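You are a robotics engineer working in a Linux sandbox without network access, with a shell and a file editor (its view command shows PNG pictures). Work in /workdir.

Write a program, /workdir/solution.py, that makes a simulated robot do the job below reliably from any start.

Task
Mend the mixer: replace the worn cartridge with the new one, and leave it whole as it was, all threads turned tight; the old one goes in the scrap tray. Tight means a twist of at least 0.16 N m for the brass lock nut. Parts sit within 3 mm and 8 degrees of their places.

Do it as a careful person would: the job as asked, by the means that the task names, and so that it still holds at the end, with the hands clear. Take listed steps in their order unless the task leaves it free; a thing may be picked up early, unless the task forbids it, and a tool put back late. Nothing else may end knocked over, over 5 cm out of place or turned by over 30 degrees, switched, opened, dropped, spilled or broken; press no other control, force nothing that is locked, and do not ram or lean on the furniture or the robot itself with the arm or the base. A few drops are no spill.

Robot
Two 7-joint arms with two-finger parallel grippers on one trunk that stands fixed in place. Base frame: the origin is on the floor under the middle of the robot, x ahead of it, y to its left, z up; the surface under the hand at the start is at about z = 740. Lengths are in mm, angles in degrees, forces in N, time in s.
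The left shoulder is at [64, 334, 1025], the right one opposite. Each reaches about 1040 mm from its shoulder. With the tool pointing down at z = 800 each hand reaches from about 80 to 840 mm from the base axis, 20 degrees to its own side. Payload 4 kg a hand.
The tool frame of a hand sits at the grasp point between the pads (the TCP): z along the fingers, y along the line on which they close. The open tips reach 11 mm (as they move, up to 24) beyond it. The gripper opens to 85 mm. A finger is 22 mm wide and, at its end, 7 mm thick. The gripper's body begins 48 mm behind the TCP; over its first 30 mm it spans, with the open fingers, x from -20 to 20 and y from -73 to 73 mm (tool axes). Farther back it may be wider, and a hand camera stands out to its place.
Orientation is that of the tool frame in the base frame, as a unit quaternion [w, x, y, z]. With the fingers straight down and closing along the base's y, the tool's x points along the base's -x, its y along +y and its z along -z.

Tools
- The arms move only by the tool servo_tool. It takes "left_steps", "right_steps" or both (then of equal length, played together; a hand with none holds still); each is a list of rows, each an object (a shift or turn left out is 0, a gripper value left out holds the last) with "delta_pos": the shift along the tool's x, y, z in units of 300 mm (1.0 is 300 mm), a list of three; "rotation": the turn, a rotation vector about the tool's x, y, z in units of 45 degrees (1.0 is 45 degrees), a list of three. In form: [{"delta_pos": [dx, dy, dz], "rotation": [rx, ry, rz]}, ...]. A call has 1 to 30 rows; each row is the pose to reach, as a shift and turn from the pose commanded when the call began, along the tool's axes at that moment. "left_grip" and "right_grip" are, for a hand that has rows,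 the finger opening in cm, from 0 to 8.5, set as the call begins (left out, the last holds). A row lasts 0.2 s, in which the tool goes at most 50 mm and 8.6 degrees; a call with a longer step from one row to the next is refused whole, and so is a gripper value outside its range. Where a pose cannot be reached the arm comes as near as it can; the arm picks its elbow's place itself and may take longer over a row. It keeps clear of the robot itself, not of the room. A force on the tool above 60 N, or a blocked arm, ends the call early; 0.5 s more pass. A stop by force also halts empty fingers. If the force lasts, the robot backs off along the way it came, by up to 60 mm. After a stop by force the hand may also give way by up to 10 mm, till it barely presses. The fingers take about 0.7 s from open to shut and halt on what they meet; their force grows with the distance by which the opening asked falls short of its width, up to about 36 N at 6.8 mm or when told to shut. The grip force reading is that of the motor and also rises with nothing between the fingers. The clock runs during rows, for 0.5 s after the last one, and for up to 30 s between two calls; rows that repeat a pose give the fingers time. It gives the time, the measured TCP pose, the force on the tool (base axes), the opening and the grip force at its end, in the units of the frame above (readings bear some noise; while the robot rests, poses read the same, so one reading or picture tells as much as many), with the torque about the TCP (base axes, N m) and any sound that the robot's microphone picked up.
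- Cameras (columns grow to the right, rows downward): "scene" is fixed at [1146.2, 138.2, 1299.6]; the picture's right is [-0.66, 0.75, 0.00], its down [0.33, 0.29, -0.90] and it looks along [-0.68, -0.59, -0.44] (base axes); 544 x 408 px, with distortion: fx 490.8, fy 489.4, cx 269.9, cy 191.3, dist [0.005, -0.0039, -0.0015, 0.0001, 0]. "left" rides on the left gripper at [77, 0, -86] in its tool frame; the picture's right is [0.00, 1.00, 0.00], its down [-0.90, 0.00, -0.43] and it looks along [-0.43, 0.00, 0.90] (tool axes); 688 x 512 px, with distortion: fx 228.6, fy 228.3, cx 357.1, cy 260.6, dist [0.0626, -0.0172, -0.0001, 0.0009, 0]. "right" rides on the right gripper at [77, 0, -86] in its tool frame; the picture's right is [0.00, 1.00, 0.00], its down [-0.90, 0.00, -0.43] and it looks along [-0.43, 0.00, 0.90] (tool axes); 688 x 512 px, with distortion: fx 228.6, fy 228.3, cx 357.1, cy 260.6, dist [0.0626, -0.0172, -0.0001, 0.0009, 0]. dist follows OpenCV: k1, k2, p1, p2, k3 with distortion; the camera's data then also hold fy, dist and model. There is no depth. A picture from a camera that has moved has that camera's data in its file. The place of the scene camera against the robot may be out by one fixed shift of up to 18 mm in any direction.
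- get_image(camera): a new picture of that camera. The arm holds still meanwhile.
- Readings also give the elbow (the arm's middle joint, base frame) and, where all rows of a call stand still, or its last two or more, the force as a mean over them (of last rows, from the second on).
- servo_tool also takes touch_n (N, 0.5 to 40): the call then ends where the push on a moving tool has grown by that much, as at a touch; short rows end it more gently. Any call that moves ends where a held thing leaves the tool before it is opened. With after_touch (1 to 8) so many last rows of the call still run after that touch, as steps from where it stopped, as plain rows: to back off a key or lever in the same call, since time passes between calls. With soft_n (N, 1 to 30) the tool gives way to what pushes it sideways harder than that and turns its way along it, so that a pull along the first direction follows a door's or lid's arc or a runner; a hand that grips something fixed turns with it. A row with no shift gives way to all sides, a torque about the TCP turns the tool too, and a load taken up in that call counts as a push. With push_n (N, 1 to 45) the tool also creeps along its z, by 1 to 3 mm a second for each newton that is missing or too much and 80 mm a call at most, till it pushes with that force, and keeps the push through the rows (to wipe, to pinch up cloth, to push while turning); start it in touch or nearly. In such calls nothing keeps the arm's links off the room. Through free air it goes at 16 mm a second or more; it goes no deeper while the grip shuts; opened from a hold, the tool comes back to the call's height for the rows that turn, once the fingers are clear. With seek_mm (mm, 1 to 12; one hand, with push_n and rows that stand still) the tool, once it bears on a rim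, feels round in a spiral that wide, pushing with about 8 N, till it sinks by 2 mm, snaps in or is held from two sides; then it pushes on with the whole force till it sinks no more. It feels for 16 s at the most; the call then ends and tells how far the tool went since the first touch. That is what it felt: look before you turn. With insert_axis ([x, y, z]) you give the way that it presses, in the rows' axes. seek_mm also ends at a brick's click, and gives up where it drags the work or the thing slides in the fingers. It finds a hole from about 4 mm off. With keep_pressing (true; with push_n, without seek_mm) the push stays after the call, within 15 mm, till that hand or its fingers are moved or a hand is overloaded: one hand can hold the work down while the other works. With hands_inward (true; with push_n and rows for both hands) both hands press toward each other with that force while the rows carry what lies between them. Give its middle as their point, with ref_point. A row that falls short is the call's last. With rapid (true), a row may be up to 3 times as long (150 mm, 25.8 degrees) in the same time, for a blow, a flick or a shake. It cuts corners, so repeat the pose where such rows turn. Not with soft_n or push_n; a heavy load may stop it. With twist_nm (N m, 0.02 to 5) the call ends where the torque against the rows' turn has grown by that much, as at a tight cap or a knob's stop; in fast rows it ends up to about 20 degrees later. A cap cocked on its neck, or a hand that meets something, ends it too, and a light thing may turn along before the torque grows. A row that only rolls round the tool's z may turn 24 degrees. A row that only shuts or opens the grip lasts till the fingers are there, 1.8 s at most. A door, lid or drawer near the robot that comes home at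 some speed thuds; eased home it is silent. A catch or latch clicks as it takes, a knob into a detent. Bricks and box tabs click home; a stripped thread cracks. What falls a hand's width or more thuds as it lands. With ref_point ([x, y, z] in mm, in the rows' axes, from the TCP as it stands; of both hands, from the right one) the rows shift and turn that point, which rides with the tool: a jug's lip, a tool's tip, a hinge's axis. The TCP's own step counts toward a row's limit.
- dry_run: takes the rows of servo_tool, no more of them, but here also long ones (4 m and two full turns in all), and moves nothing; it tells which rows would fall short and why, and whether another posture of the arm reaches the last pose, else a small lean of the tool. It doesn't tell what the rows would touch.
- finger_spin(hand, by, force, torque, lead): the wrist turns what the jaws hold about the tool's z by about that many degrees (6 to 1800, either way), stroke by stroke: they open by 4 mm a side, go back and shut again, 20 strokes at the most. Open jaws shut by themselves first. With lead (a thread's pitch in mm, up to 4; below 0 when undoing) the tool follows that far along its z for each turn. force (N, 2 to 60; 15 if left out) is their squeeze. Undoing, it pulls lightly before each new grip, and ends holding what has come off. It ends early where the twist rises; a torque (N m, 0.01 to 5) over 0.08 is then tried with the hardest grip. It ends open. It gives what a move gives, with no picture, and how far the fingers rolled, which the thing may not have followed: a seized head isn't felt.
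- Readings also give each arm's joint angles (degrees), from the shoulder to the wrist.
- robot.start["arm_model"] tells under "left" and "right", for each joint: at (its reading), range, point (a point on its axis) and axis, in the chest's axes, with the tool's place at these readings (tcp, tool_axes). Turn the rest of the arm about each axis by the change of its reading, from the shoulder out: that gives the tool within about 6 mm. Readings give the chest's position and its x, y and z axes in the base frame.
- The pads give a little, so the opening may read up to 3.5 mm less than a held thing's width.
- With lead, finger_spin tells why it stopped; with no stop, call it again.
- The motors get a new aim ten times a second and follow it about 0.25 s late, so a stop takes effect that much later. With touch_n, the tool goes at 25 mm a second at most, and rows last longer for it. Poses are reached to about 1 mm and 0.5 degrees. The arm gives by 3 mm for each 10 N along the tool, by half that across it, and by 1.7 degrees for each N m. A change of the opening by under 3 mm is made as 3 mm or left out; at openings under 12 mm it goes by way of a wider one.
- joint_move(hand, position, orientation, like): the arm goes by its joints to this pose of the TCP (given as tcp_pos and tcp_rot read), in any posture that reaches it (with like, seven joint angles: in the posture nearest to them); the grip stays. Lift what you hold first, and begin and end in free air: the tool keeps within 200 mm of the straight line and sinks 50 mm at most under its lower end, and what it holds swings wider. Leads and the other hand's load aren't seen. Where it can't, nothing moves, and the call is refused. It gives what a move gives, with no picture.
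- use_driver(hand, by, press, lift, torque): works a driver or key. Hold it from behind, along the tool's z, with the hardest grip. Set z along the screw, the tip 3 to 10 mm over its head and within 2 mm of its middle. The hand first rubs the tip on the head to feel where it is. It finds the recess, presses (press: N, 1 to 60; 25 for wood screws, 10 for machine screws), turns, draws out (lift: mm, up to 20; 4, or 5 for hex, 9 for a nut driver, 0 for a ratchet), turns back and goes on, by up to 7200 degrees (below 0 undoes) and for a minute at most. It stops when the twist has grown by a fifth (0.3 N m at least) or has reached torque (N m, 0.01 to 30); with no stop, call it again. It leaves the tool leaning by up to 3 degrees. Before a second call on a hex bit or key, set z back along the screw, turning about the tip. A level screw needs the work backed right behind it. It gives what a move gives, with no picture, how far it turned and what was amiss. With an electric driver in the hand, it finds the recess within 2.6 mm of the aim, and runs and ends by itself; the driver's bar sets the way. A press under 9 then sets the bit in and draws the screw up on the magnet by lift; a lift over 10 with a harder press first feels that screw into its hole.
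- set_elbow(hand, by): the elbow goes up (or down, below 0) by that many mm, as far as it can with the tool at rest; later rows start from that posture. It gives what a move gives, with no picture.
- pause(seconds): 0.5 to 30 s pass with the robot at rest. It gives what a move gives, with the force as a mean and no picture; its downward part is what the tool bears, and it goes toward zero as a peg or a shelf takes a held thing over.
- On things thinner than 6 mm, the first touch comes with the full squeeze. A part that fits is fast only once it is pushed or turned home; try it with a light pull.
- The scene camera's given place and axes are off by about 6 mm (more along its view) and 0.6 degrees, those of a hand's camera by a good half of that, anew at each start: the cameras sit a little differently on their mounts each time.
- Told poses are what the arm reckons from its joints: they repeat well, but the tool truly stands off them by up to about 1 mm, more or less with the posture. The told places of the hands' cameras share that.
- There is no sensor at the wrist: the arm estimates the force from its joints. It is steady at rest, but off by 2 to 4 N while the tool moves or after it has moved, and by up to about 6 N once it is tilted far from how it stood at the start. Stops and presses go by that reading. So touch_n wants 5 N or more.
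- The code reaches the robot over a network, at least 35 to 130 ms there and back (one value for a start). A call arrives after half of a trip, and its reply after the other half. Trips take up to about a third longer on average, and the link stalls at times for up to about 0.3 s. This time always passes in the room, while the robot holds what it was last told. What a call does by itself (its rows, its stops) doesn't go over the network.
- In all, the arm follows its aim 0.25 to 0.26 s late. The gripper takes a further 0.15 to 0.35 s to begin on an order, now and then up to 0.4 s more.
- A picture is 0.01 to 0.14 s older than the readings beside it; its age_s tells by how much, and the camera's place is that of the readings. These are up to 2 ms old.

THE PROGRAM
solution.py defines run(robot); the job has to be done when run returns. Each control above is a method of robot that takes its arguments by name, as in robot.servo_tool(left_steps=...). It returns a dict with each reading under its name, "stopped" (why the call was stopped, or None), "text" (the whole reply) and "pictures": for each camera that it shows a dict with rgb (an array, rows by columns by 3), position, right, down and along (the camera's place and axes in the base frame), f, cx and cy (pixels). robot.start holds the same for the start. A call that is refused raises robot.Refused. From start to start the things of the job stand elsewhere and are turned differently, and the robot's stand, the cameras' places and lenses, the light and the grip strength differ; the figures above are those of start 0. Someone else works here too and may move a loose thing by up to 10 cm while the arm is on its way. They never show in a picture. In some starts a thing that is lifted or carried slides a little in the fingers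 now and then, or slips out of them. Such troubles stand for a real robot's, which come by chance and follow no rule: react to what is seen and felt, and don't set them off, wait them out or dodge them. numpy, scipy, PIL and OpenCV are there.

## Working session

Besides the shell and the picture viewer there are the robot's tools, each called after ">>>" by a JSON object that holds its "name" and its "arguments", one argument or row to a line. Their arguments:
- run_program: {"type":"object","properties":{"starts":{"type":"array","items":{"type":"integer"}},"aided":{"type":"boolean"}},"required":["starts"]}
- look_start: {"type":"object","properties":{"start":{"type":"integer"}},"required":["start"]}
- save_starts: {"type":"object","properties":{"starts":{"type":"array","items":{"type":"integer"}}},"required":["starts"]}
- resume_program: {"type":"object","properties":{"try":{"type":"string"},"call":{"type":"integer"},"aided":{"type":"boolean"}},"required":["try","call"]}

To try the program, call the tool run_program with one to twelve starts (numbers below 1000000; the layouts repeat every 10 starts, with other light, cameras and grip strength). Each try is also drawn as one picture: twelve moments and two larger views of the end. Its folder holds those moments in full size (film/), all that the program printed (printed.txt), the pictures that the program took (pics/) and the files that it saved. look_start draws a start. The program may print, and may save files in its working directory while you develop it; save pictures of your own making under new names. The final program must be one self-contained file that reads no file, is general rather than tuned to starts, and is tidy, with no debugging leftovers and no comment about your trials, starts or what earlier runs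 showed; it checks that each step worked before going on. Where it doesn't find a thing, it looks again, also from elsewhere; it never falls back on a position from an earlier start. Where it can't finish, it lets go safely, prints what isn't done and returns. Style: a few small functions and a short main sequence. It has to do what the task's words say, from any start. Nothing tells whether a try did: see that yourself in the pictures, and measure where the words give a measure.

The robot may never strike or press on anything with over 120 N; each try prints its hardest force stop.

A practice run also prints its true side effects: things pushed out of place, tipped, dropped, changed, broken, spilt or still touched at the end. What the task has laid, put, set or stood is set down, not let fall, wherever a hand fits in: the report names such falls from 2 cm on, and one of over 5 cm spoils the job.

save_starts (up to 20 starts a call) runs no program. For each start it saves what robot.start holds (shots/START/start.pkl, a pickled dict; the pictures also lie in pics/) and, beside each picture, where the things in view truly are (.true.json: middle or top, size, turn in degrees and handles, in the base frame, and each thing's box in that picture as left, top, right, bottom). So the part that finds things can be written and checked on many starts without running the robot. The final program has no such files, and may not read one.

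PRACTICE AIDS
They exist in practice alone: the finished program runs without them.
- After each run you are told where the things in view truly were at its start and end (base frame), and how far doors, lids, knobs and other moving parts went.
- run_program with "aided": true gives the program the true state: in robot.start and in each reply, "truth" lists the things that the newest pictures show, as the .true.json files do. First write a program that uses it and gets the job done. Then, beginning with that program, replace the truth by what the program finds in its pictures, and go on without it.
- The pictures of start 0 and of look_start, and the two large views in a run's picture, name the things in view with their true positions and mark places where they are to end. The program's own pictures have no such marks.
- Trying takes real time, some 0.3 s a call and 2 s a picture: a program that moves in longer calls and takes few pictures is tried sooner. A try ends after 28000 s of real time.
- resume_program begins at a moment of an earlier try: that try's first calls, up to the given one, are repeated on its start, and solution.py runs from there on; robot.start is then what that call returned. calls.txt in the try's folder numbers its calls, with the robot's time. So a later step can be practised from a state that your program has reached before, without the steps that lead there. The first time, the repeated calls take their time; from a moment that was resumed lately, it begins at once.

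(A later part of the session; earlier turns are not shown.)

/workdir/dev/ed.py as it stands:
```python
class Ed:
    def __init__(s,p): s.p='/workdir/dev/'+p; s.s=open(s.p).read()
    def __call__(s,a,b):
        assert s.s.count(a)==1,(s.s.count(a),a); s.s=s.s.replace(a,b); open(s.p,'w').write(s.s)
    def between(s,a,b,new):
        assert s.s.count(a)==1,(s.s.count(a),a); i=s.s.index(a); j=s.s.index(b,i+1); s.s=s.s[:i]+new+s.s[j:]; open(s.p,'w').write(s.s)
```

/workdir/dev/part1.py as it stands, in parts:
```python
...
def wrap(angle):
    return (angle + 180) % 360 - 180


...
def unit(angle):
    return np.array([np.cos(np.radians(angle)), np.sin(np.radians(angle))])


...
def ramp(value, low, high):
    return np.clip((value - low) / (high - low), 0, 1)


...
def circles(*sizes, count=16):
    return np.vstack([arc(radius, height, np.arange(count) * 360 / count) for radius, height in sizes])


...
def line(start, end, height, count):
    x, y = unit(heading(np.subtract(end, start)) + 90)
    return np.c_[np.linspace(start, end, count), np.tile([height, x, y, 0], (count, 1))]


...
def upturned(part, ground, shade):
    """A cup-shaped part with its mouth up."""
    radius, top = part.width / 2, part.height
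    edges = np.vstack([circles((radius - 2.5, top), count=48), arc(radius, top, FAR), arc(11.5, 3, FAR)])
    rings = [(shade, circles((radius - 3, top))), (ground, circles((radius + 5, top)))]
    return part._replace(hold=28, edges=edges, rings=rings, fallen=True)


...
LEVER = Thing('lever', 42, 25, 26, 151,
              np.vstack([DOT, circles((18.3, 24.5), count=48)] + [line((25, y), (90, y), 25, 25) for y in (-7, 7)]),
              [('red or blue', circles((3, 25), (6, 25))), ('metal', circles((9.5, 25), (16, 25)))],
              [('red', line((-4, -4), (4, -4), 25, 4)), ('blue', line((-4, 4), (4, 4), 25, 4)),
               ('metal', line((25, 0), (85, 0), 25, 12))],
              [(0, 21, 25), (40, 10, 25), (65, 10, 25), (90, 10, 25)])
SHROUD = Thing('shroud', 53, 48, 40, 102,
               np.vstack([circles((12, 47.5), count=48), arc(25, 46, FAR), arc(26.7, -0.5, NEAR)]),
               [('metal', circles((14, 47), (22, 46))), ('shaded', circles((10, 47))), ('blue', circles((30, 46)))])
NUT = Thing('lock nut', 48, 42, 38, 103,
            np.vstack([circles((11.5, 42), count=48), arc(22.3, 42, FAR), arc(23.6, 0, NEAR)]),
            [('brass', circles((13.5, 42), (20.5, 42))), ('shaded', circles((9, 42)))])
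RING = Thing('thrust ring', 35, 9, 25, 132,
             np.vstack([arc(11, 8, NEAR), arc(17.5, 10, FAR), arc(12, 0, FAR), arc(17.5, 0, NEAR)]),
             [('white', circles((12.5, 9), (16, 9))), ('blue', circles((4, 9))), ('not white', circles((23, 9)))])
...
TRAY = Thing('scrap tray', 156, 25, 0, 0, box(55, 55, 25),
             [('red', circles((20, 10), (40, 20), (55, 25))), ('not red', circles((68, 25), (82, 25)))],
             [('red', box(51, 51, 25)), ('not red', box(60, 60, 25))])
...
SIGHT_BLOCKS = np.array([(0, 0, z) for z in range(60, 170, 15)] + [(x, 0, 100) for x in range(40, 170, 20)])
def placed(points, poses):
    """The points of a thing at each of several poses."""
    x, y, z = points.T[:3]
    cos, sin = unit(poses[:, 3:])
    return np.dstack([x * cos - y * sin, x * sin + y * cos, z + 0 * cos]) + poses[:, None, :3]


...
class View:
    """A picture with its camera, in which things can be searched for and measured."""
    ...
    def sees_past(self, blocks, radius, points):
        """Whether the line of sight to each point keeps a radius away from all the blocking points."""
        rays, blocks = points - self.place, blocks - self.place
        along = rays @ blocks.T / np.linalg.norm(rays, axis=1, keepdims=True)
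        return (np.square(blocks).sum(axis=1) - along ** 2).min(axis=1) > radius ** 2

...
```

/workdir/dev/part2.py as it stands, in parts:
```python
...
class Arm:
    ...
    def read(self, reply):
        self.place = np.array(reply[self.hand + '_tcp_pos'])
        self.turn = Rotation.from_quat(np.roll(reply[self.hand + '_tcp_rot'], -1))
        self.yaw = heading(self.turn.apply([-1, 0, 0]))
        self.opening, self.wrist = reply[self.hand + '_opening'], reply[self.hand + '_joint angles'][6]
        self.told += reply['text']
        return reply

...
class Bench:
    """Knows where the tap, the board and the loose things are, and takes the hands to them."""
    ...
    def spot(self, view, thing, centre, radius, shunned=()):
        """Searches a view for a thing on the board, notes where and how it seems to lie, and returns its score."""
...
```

View /tmp/m.png

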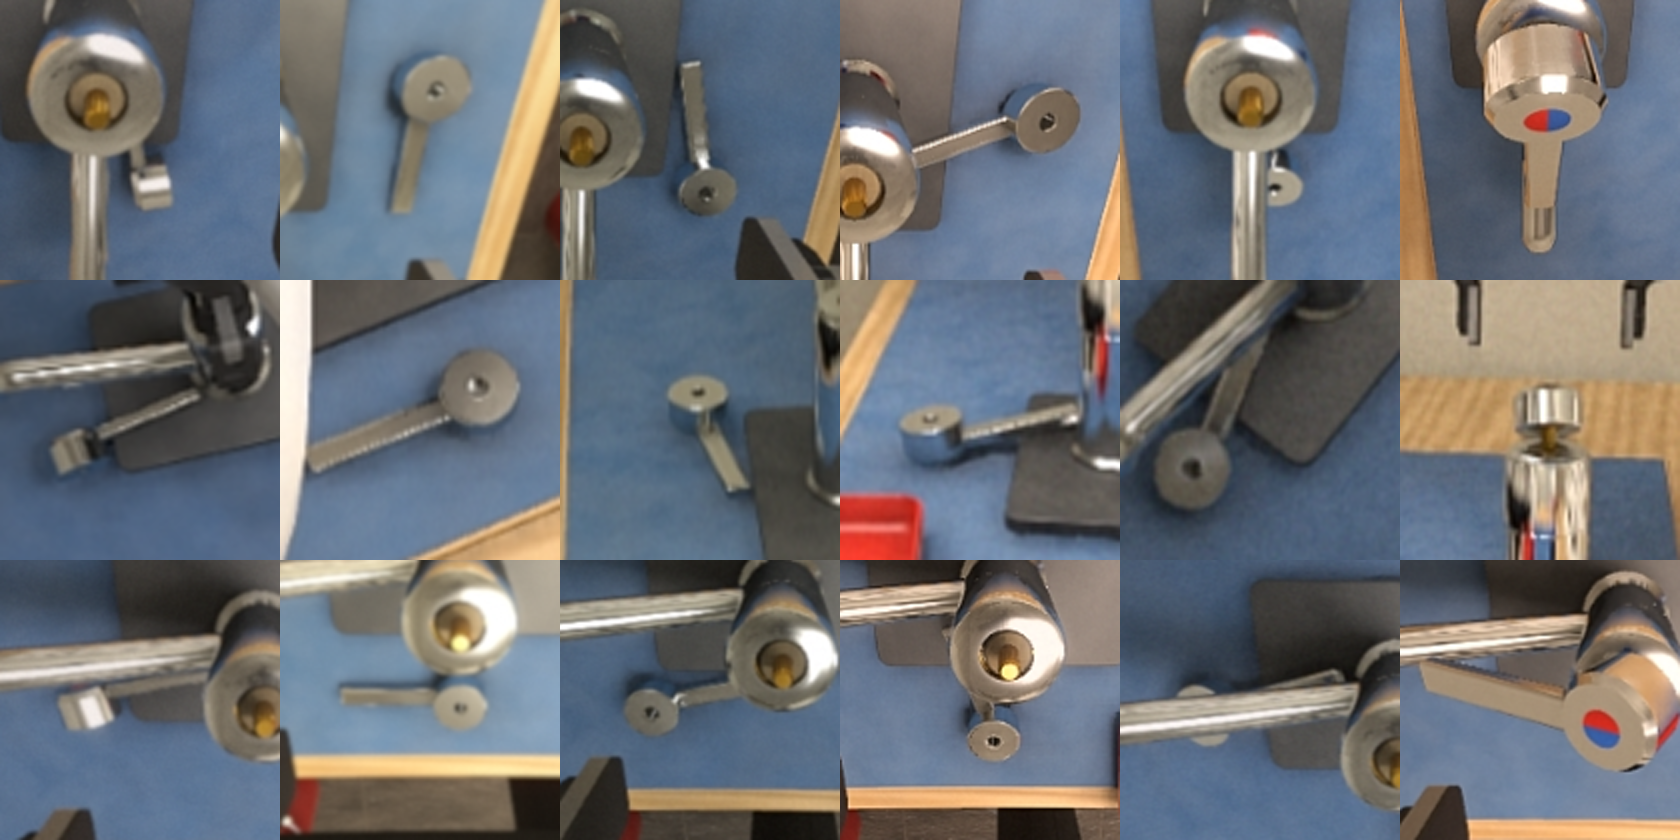

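```bash
cd /workdir/dev; cp part1.py part1_v5.py; cp part2.py part2_v5.py; python - <<'E'
from ed import Ed
e=Ed('part1.py')
e("""    named = {'blue': is_blue,""","""    slope = np.linalg.norm([cv2.Sobel(logs, -1, dx, 1 - dx, scale=1 / 8) for dx in (0, 1)], axis=(0, 3))
    named = {'blue': is_blue,""")
e("""             'shaded': 1 - ramp(level, -0.4, 0)}""","""             'shaded': 1 - ramp(level, -0.4, 0), 'even': 1 - ramp(slope, 0.05, 0.12),
             'edge': ramp(cv2.dilate(slope, None), 0.04, 0.12)}""")
e("""upturned(SHROUD, 'blue', 'metal')]""","""upturned(SHROUD, 'blue', 'metal'),
          UPTURNED_LEVER]""")
e("""PARTS = LEVER,""","""HANDLE = np.vstack([line((35, y), (90, y), 4, 16) for y in (-7, 7)])
UPTURNED_LEVER = LEVER._replace(
    edges=np.vstack([circles((21, 25), count=48), circles((4, 25)), HANDLE]), fallen=True,
    rings=[('plain', circles((9, 25), (16, 25))), ('even', circles((13, 25))), ('edge', circles((21, 25))),
           ('edge', circles((3, 25)))],
    marks=[('plain', line((35, 0), (90, 0), 4, 12)), ('edge', HANDLE)])
PARTS = LEVER,""")
E
cat > u1.py <<'E'
import sys,pickle,glob,cv2,json,numpy as np
from multiprocessing import Pool
exec(open('/workdir/dev/part1.py').read()+open('/workdir/dev/part2.py').read())
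np.set_printoptions(precision=1,suppress=True)
def load(f,mount):
    if f.endswith('pkl'): d=pickle.load(open(f,'rb')); im=f[:-3]+'png'
    else: d=json.load(open(f)); im=f[:-4]+'png'
    d['rgb']=cv2.imread(im)[:,:,::-1].copy(); d['position']=np.array(d['position']); return d,View(d,mount)
def bench(run,state='02'):
    b,m,w,_=pickle.load(open(f'/workdir/runs/{run}/state{state}.pkl','rb')); B=Bench.__new__(Bench); vars(B).update(b); B.forms={t.name:t for t in (*PARTS,TRAY)}; return B,m[w[1]]
def job(a):
    f,run,hub=a; B,m=bench(run); d,v=load(f,m if f.endswith('pkl') else np.zeros(6))
    if d.get('hand')=='scene': return
    for t,n in ((SHROUD,'chrome shroud'),(NUT,'brass lock nut'),(RING,'thrust ring')):
        if n in d.get('truth',{}): B.places[t.name]=np.r_[d['truth'][n]['centre'][:2],B.floor,0]
    s=B.spot(v,LEVER,B.tap,450); p=B.places.get('lever')
    vis=None if hub is None else bool(v.sees_past(placed(SIGHT_BLOCKS,B.tap[None])[0],25,np.array([[*hub[:2],B.floor+25]]))[0])
    return f"{f.split('runs/')[1][:34]:34s} vis {vis} s {s:.2f} "+('' if p is None else f"{'UP' if B.forms['lever'].fallen else 'ok'} {p[:2]-hub[:2] if hub is not None else p[:2]} yaw {wrap(p[3]-hub[2]) if hub is not None else 0:.0f}")
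J=[]
for s,p in ((21,14),(23,14),(25,19),(29,14)):
    fs=sorted(glob.glob(f'/workdir/runs/046_start{s}/v*.pkl')); t=pickle.load(open(fs[p-1],'rb'))['truth']['tap lever']
    hub=np.r_[t['centre'][:2]+38*unit(t['yaw']),t['yaw']+180]
    J+=[(f,f'046_start{s}',hub) for f in fs[p-3:p+1]]
for s,r,hub in ((120,20,np.r_[np.array([660,-242])+38*unit(49),229]),(124,24,np.r_[np.array([485,210])+30*unit(-140),40])):
    J+=[(f,f'046_start{r}',hub) for f in sorted(glob.glob(f'/workdir/runs/045_start{s}/pics/*.json'))[15:]]
if __name__=='__main__':
    for r in Pool(8).map(job,J):
        if r: print(r)
E
nproc; python u1.py
```

```text
2
046_start21/v012_view_tap_run.pkl  vis True s 0.88 UP [ 2.8 -0.1] yaw 2
046_start21/v014_run_<module>.pkl  vis True s 0.88 UP [1.3 2.2] yaw 2
046_start21/v015_view_tap_lift_off vis True s 0.89 UP [ 2.9 -0.4] yaw 2
046_start23/v012_view_tap_run.pkl  vis True s 0.93 UP [ 2.  -0.1] yaw -1
046_start23/v014_run_<module>.pkl  vis True s 0.91 UP [2.8 1.2] yaw -4
046_start23/v015_view_tap_lift_off vis True s 0.93 UP [ 2.4 -0.6] yaw -1
046_start25/v017_view_tap_run.pkl  vis True s 0.94 UP [-1.9  2.3] yaw 4
046_start25/v019_run_<module>.pkl  vis True s 0.92 UP [-2.6  2.3] yaw -51
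046_start25/v020_view_tap_lift_off vis True s 0.94 UP [-1.7  2. ] yaw 5
046_start29/v012_view_tap_run.pkl  vis False s 0.83 UP [-84.7 104.3] yaw -155
046_start29/v014_run_<module>.pkl  vis False s 0.85 UP [-310.  -102.1] yaw -60
046_start29/v015_view_tap_lift_off vis False s 0.85 UP [-66.2  87.2] yaw -154
045_start120/pics/047_right.json   vis True s 0.94 UP [-2.5  1.9] yaw -2
045_start120/pics/050_right.json   vis True s 0.94 UP [-3.  2.] yaw -1
045_start120/pics/052_right.json   vis True s 0.94 UP [-2.4  2.3] yaw -1
045_start120/pics/056_right.json   vis True s 0.94 UP [ 1.2 -3. ] yaw -2
045_start120/pics/058_right.json   vis True s 0.94 UP [ 3.6 -2.6] yaw -2
045_start120/pics/061_right.json   vis True s 0.94 UP [-1.4 -5. ] yaw -1
045_start120/pics/063_right.json   vis True s 0.94 UP [-3.1  1.8] yaw -1
045_start120/pics/066_right.json   vis True s 0.94 UP [-0.7  1.4] yaw -1
045_start120/pics/068_right.json   vis True s 0.94 UP [-1.4 -4.7] yaw -1
045_start120/pics/071_right.json   vis True s 0.94 UP [5.4 0.9] yaw -1
045_start120/pics/073_right.json   vis True s 0.88 UP [-218.2 -453.5] yaw 23
045_start120/pics/076_right.json   vis True s 0.94 UP [ 3.7 -0.8] yaw -0
045_start124/pics/047_left.json    vis True s 0.89 UP [-107.4  190. ] yaw 57
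045_start124/pics/050_left.json    vis True s 0.89 UP [-9.  -2.7] yaw 12
045_start124/pics/052_left.json    vis True s 0.93 UP [-6.2 -1.5] yaw 7
045_start124/pics/056_left.json    vis True s 0.85 UP [12.9 -0.1] yaw 16
045_start124/pics/058_left.json    vis True s 0.85 UP [-7.9 17.9] yaw 40
045_start124/pics/061_left.json    vis True s 0.83 UP [ 15.9 -19.1] yaw 16
045_start124/pics/063_left.json    vis True s 0.92 UP [-6.  -7.2] yaw 7
045_start124/pics/066_left.json    vis True s 0.89 UP [-6.2 13.1] yaw 21
045_start124/pics/069_left.json    vis True s 0.86 UP [128.2 414.7] yaw 15
045_start124/pics/073_left.json    vis True s 0.88 UP [-9.9 -6. ] yaw -42
045_start124/pics/076_left.json    vis True s 0.83 UP [ 119.8 -378.1] yaw 143
045_start124/pics/080_left.json    vis True s 0.81 UP [-110.6 -316.4] yaw 132
045_start124/pics/086_left.json    vis True s 0.71 UP [ 153.5 -308.4] yaw -2
045_start124/pics/091_left.json    vis True s 0.78 UP [ 103.8 -128.6] yaw 36
045_start124/pics/095_left.json    vis True s 0.83 UP [42.8 86.2] yaw -154
```

```bash
cd /workdir; ls; ls dev; wc -l dev/part1.py dev/part2.py; cat dev/part1.py
```

```text
dev
pics
runs
shots
solution.py
start0
aided.py
aided_lib.py
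base.py
build.sh
cal.pkl
data.py
debug.py
drop.py
e1.py
e10.py
e11.py
e12.py
e13.py
e14.py
e15.py
e16.py
e17.py
e2.py
e3.py
e4.py
e5.py
e6.py
e7.py
e8.py
e9.py
ed.py
far.py
inject.py
mont.py
pad.py
part1.py
part1_v1.py
part1_v2.py
part1_v3.py
part1_v4.py
part1_v5.py
part2.py
part2_v1.py
part2_v2.py
part2_v3.py
part2_v4.py
part2_v5.py
res.sh
sample.py
show.sh
solution_final_a.py
solution_final_b.py
sum.py
t1.py
t10.py
t11.py
t12.py
t13.py
t14.py
t15.py
t16.py
t17.py
t18.py
t2.py
t3.py
t4.py
t5.py
t6.py
t7.py
t8.py
t9.py
turn.py
u1.py
vis0.py
vis1.py
whole.py
  293 dev/part1.py
  784 dev/part2.py
 1077 total
"""Replaces the cartridge of a mixer tap.

Lengths are in mm, angles in degrees. The pose of a thing is [x, y, z of its foot, yaw].
The yaw of a hand is the direction away from its camera; its fingers close across that direction.
"""
from collections import namedtuple
from contextlib import suppress

import cv2
import numpy as np
from scipy.optimize import least_squares
from scipy.spatial.transform import Rotation

BOARD = 751     # the board's top as expected; a touch on the tap corrects it
TRAVEL = 227    # the TCP's height over the board at which whatever it holds clears the tap
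TIPS = 24       # how far the fingertips reach below the TCP
WRIST = 309     # the wrist's height over the TCP
REACH = 726     # from the shoulder to the wrist
TWIST = 32, 328  # the yaws that a wrist allows, counted from the direction in which its arm reaches
STROKE = TWIST[1] - TWIST[0]
PITCH = 2       # of the lock nut's thread
THREAD = 1440   # how far the lock nut turns between loose and home
LEANS = 52, -33  # the tilts between which a hand gives a fallen part a quarter turn
RETRIES = 5     # of a step after a mishap
TIGHT = 0.3     # the twist that the lock nut is given, in N m


class Stuck(Exception):
    """A step did not work, and there is no way left to make it good."""


class Mishap(Stuck):
    """A step did not work, but it can be tried again."""


def wrap(angle):
    return (angle + 180) % 360 - 180


def aligned(angle, like):
    """An angle or its opposite, whichever is nearer to another."""
    return like + wrap(2 * (angle - like)) / 2


def unit(angle):
    return np.array([np.cos(np.radians(angle)), np.sin(np.radians(angle))])


def heading(vector):
    return np.degrees(np.arctan2(vector[1], vector[0]))


def apart(a, b):
    return np.linalg.norm(np.subtract(a[:2], b[:2]))


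def ramp(value, low, high):
    return np.clip((value - low) / (high - low), 0, 1)


# ---------------------------------------------------------------- Seeing

def arc(radius, height, angles):
    """Points on a level circle, each followed by its normal."""
    x, y = unit(np.asarray(angles))
    return np.c_[radius * x, radius * y, height + 0 * x, x, y, 0 * x]


def circles(*sizes, count=16):
    return np.vstack([arc(radius, height, np.arange(count) * 360 / count) for radius, height in sizes])


def flanks(radius, low, high, count):
    """The two upright outlines of a cylinder."""
    return np.vstack([arc(radius, height, [-100, 100]) for height in np.linspace(low, high, count)])


def line(start, end, height, count):
    x, y = unit(heading(np.subtract(end, start)) + 90)
    return np.c_[np.linspace(start, end, count), np.tile([height, x, y, 0], (count, 1))]


def box(x, y, height):
    return np.vstack([line((15 - x, side * y), (x - 15, side * y), height, 20) for side in (1, -1)] +
                     [line((side * x, 15 - y), (side * x, y - 15), height, 20) for side in (1, -1)])


# hold: the TCP's height over the foot of a gripped part; seat: that foot's height over the board once fitted.
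# edges: outlines for an exact fit; rings, marks: shades that tell where the thing is and how it is turned.
# A thing without marks is round, and counts as turned so that its x points away from the camera.
# body: cylinders (distance along x, radius, height) that cover it; needs: the least score that proves it is there.
Thing = namedtuple('Thing', 'name width height hold seat edges rings marks body fallen needs', defaults=[(), (), False, 0.72])


def lying(part, grip, ground, *sections):
    """A round part on its side, its top toward x, its pose under the grip; sections: (radius, from, to, shade)."""
    axis, (across, up), edges, marks = part.width / 2, unit(np.linspace(15, 165, 16)), [], []
    for radius, low, high, shade in sections:
        low, high = low - grip, high - grip
        strips = [line((low + 3, radius * y), (high - 3, radius * y), axis + radius * z, 10)
                  for y, z in unit(np.array([8, 172, 60, 90, 120])).T]
        ends = [np.c_[x + 0 * up, radius * across, axis + radius * up, 1 + 0 * up, 0 * up, 0 * up] for x in (low, high)]
        edges += strips + ends
        marks.append((shade, np.vstack(strips[2:])))
    _, low, high, shade = sections[0]
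    beside = [line((low - grip, y), (high - grip, y), axis, 10) for y in (-axis - 6, axis + 6)]
    beyond = [line((x, -axis), (x, axis), axis, 10) for x in (-grip - 10, part.height - grip + 10)]
    rings = [(shade, circles((axis / 2, 1.9 * axis))), (ground, circles((axis + 18, axis)))]
    body = [(x - grip, axis, part.width) for x in np.linspace(axis / 2, part.height - axis / 2, 4)]
    return part._replace(height=part.width, hold=28, edges=np.vstack(edges), rings=rings, body=body, fallen=True,
                         marks=marks + [(ground, np.vstack(beside + beyond))])


def upturned(part, ground, shade):
    """A cup-shaped part with its mouth up."""
    radius, top = part.width / 2, part.height
    edges = np.vstack([circles((radius - 2.5, top), count=48), arc(radius, top, FAR), arc(11.5, 3, FAR)])
    rings = [(shade, circles((radius - 3, top))), (ground, circles((radius + 5, top)))]
    return part._replace(hold=28, edges=edges, rings=rings, fallen=True)


FAR = np.linspace(-80, 80, 24)
NEAR = FAR + 180
DOT = np.vstack([circles((7.6, 25), count=48), line((-6, 0), (6, 0), 25, 12)])
CARTRIDGE = np.vstack([arc(3.7, 91, FAR[::2]), arc(4.3, 73, NEAR[::2]), arc(11, 71, FAR), arc(16.6, 0, NEAR),
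                       flanks(4.5, 76, 88, 6), flanks(11.2, 58, 69, 6), flanks(17.4, 5, 40, 12)])
STEM = circles((2, 78), (2, 84), (2, 90), count=4)
COLLAR = np.vstack([arc(17.5, 48, NEAR[4:-4:2]), arc(11, 63, NEAR[4:-4:2])])
BODY = np.vstack([arc(17.5, height, NEAR[2:-2:3]) for height in (15, 30)])

LEVER = Thing('lever', 42, 25, 26, 151,
              np.vstack([DOT, circles((18.3, 24.5), count=48)] + [line((25, y), (90, y), 25, 25) for y in (-7, 7)]),
              [('red or blue', circles((3, 25), (6, 25))), ('metal', circles((9.5, 25), (16, 25)))],
              [('red', line((-4, -4), (4, -4), 25, 4)), ('blue', line((-4, 4), (4, 4), 25, 4)),
               ('metal', line((25, 0), (85, 0), 25, 12))],
              [(0, 21, 25), (40, 10, 25), (65, 10, 25), (90, 10, 25)])
SHROUD = Thing('shroud', 53, 48, 40, 102,
               np.vstack([circles((12, 47.5), count=48), arc(25, 46, FAR), arc(26.7, -0.5, NEAR)]),
               [('metal', circles((14, 47), (22, 46))), ('shaded', circles((10, 47))), ('blue', circles((30, 46)))])
NUT = Thing('lock nut', 48, 42, 38, 103,
            np.vstack([circles((11.5, 42), count=48), arc(22.3, 42, FAR), arc(23.6, 0, NEAR)]),
            [('brass', circles((13.5, 42), (20.5, 42))), ('shaded', circles((9, 42)))])
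RING = Thing('thrust ring', 35, 9, 25, 132,
             np.vstack([arc(11, 8, NEAR), arc(17.5, 10, FAR), arc(12, 0, FAR), arc(17.5, 0, NEAR)]),
             [('white', circles((12.5, 9), (16, 9))), ('blue', circles((4, 9))), ('not white', circles((23, 9)))])
NEW = Thing('new cartridge', 35, 91, 67, 76, CARTRIDGE,
            [('vivid', COLLAR), ('vivid', BODY), ('not blue', STEM)])
WORN = Thing('worn cartridge', 35, 91, 67, 76, CARTRIDGE,
             [('brown', COLLAR), ('brown', BODY), ('brass', STEM), ('red or blue', flanks(24, 5, 30, 4))])
TRAY = Thing('scrap tray', 156, 25, 0, 0, box(55, 55, 25),
             [('red', circles((20, 10), (40, 20), (55, 25))), ('not red', circles((68, 25), (82, 25)))],
             [('red', box(51, 51, 25)), ('not red', box(60, 60, 25))])
PLATE = Thing('tap', 230, 10, 0, 0, box(95, 65, 10),
              [('plain', circles((55, 10))), ('blue', circles((120, 10), count=24))],
              [('plain', box(89, 59, 10)), ('blue', box(102, 72, 10))],
              [(0, 30, 176), (-40, 75, 10), (40, 75, 10), *[(x, 14, 116) for x in range(40, 170, 20)]])
HANDLE = np.vstack([line((35, y), (90, y), 4, 16) for y in (-7, 7)])
UPTURNED_LEVER = LEVER._replace(
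    edges=np.vstack([circles((21, 25), count=48), circles((4, 25)), HANDLE]), fallen=True,
    rings=[('plain', circles((9, 25), (16, 25))), ('even', circles((13, 25))), ('edge', circles((21, 25))),
           ('edge', circles((3, 25)))],
    marks=[('plain', line((35, 0), (90, 0), 4, 12)), ('edge', HANDLE)])
PARTS = LEVER, SHROUD, NUT, RING, NEW, WORN
FALLEN = [lying(NEW, 30, 'not vivid', (17.4, 9, 56, 'vivid'), (11.2, 56, 71, 'vivid'), (4.5, 71, 91, 'not blue'),
                (17.4, 0, 9, 'not blue')),
          lying(WORN, 30, 'not brown', (17.4, 0, 56, 'brown'), (11.2, 56, 71, 'brown'), (4.5, 71, 91, 'brass')),
          lying(NUT, 21, 'not brass', (23.5, 0, 42, 'brass')), upturned(NUT, 'not brass', 'brass'),
          lying(SHROUD, 24, 'blue', (26.5, 0, 48, 'metal'))._replace(needs=0.84), upturned(SHROUD, 'blue', 'metal'),
          UPTURNED_LEVER]
SIGHT_BLOCKS = np.array([(0, 0, z) for z in range(60, 170, 15)] + [(x, 0, 100) for x in range(40, 170, 20)])


def placed(points, poses):
    """The points of a thing at each of several poses."""
    x, y, z = points.T[:3]
    cos, sin = unit(poses[:, 3:])
    return np.dstack([x * cos - y * sin, x * sin + y * cos, z + 0 * cos]) + poses[:, None, :3]


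def shades(logs):
    """How well each pixel fits each named shade, from 0 to 1."""
    red, green, blue = np.moveaxis(logs, 2, 0)
    is_blue, is_red = ramp(blue - red, 0.1, 0.25), ramp(red - green, 0.2, 0.4) * ramp(blue - green, -0.5, -0.3)
    plain = (1 - is_blue) * ramp(blue - red, -0.45, -0.3)
    board = is_blue >= min(0.9, is_blue.max())
    level, vivid = (value - np.median(value[board]) for value in (green, blue - green))
    brass = ramp(green - blue, 0.3, 0.6) * ramp(red - green, 0.05, 0.15)
    glare = (1 - is_blue) * np.maximum(ramp(level, 0.4, 0.6), ramp(green, 5.35, 5.5)) * ramp(green - red, -0.12, -0.05)
    slope = np.linalg.norm([cv2.Sobel(logs, -1, dx, 1 - dx, scale=1 / 8) for dx in (0, 1)], axis=(0, 3))
    named = {'blue': is_blue, 'red': is_red, 'red or blue': np.maximum(is_red, is_blue), 'vivid': ramp(vivid, 0.06, 0.16),
             'brass': np.maximum(brass, glare), 'brown': ramp(red - blue, 0.1, 0.3) * ramp(green - blue, 0, 0.1) * (1 - brass),
             'plain': plain, 'white': plain * ramp(level, 0.1, 0.35), 'metal': plain * ramp(level, -0.5, -0.2),
             'shaded': 1 - ramp(level, -0.4, 0), 'even': 1 - ramp(slope, 0.05, 0.12),
             'edge': ramp(cv2.dilate(slope, None), 0.04, 0.12)}
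    return named | {'not ' + name: 1 - shade for name, shade in named.items()}


def discs(thing, pose):
    """Upright cylinders [x, y, radius, top] that cover a thing."""
    own = np.array(thing.body or [(0, thing.width / 2, thing.height)], float)
    return np.c_[pose[:2] + own[:, :1] * unit(pose[3]), own[:, 1], pose[2] + own[:, 2]]


def gaps(ours, theirs):
    """The gap between each of our cylinders and each of theirs."""
    return np.linalg.norm(ours[..., None, :2] - theirs[:, :2], axis=-1) - ours[..., None, 2] - theirs[:, 2]


def inside(points, rectangle):
    """How far points lie inside the edge of a rectangle (middle, size, yaw)."""
    middle, size, yaw = rectangle
    offsets = (points[..., :2] - middle[:2]) @ np.c_[unit(yaw), unit(yaw + 90)]
    return np.min(np.divide(size, 2) - np.abs(offsets), axis=-1)


class View:
    """A picture with its camera, in which things can be searched for and measured."""

    def __init__(self, picture, mount=np.zeros(6)):
        self.picture = picture
        self.lens = np.array([[picture['f'], 0, picture['cx']],
                              [0, picture.get('fy', picture['f']), picture['cy']], [0, 0, 1]])
        rgb = cv2.undistort(picture['rgb'].astype(np.float32), self.lens, np.array(picture.get('dist', [0.] * 5)))
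        self.logs = np.log(cv2.GaussianBlur(rgb, (0, 0), 0.7) + 15)
        self.shades = {name: np.pad(shade, 1) for name, shade in shades(self.logs).items()}
        self.remount(mount)

    def remount(self, mount):
        """Corrects the camera's told place by a shift and a turn along its own axes."""
        axes = np.array([self.picture[axis] for axis in ('right', 'down', 'along')])
        self.place = self.picture['position'] + mount[:3] @ axes
        self.axes = Rotation.from_rotvec(mount[3:], degrees=True).as_matrix() @ axes
        return self

    def pixels(self, points):
        seen = (points - self.place) @ (self.lens @ self.axes).T
        return seen[..., :2] / np.maximum(seen[..., 2:], 1)

    def sees_past(self, blocks, radius, points):
        """Whether the line of sight to each point keeps a radius away from all the blocking points."""
        rays, blocks = points - self.place, blocks - self.place
        along = rays @ blocks.T / np.linalg.norm(rays, axis=1, keepdims=True)
        return (np.square(blocks).sum(axis=1) - along ** 2).min(axis=1) > radius ** 2

    def match(self, patches, poses):
        """How well the shades of a thing fit the picture at each pose, from 0 to 1."""
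        score = np.ones(len(poses))
        for name, points in patches:
            shade = self.shades[name]
            at = np.clip(self.pixels(placed(points, poses)) + 1.5, 0, np.array(shade.shape[::-1]) - 1).astype(int)
            score *= shade[at[..., 1], at[..., 0]].mean(axis=1) ** (1 / len(patches))
        return score

    def search(self, thing, centre, radius, allowed=lambda poses: poses):
        """The best pose of a thing round a place and at that place's height, and its score."""
        steps = np.arange(-radius, radius + 1, max(thing.width / 30, 2))
        poses = np.array(np.meshgrid(centre[0] + steps, centre[1] + steps, centre[2], 0)).reshape(4, -1).T
        poses = allowed(poses)
        if not len(poses):
            return None, 0
        if not thing.marks:
            poses[:, 3] = heading((poses[:, :3] - self.place).T)
        poses = poses[np.argsort(self.match(thing.rings, poses))[-200:]]
        if thing.marks:
            poses = (poses[:, None] + np.outer(np.arange(0, 360, 3), [0, 0, 0, 1])).reshape(-1, 4)
        score = self.match([*thing.rings, *thing.marks], poses)
        return poses[score.argmax()], score.max()

    def blue_patch(self, centre):
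        """The rectangle (middle, size, yaw) round the broad blue area about a place."""
        steps = np.arange(-640, 641, 5)
        poses = np.array(np.meshgrid(centre[0] + steps, centre[1] + steps, centre[2], 0)).reshape(4, -1).T
        blue = self.match([('blue', np.zeros((1, 3)))], poses).reshape(len(steps), -1) > 0.5
        broad = cv2.morphologyEx(blue.astype(np.uint8), cv2.MORPH_OPEN, cv2.getStructuringElement(cv2.MORPH_ELLIPSE, (11, 11)))
        if not broad.any():
            raise Stuck('the board was not found')
        return cv2.minAreaRect(poses[broad.ravel() > 0, :2].astype(np.float32))

    def contrast(self, edges, poses, gap):
        sides = [self.pixels(placed(edges[:, :3] + side * edges[:, 3:], poses)) for side in (gap, -gap)]
        steps = np.subtract(*[cv2.remap(self.logs, at.astype(np.float32), None, cv2.INTER_LINEAR) for at in sides])
        if edges is DOT:  # only its hue tells the dot from what the chrome round it mirrors
            steps -= steps.mean(axis=2, keepdims=True)
        return np.sqrt(np.linalg.norm(steps, axis=2)).mean(axis=1)

    def fit(self, edges, pose, spread):
        """Moves a pose, by about the spread, until the edges lie on those of the picture."""
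        random, cover = np.random.default_rng(0), np.diag(np.square(spread))
        for gap in np.geomspace(2, 0.6, 9):
            poses = random.multivariate_normal(pose, cover, 600)
            best = poses[np.argsort(self.contrast(edges, poses, gap))[-40:]]
            pose, cover = best.mean(axis=0), 2 * np.cov(best.T)
        return pose
```

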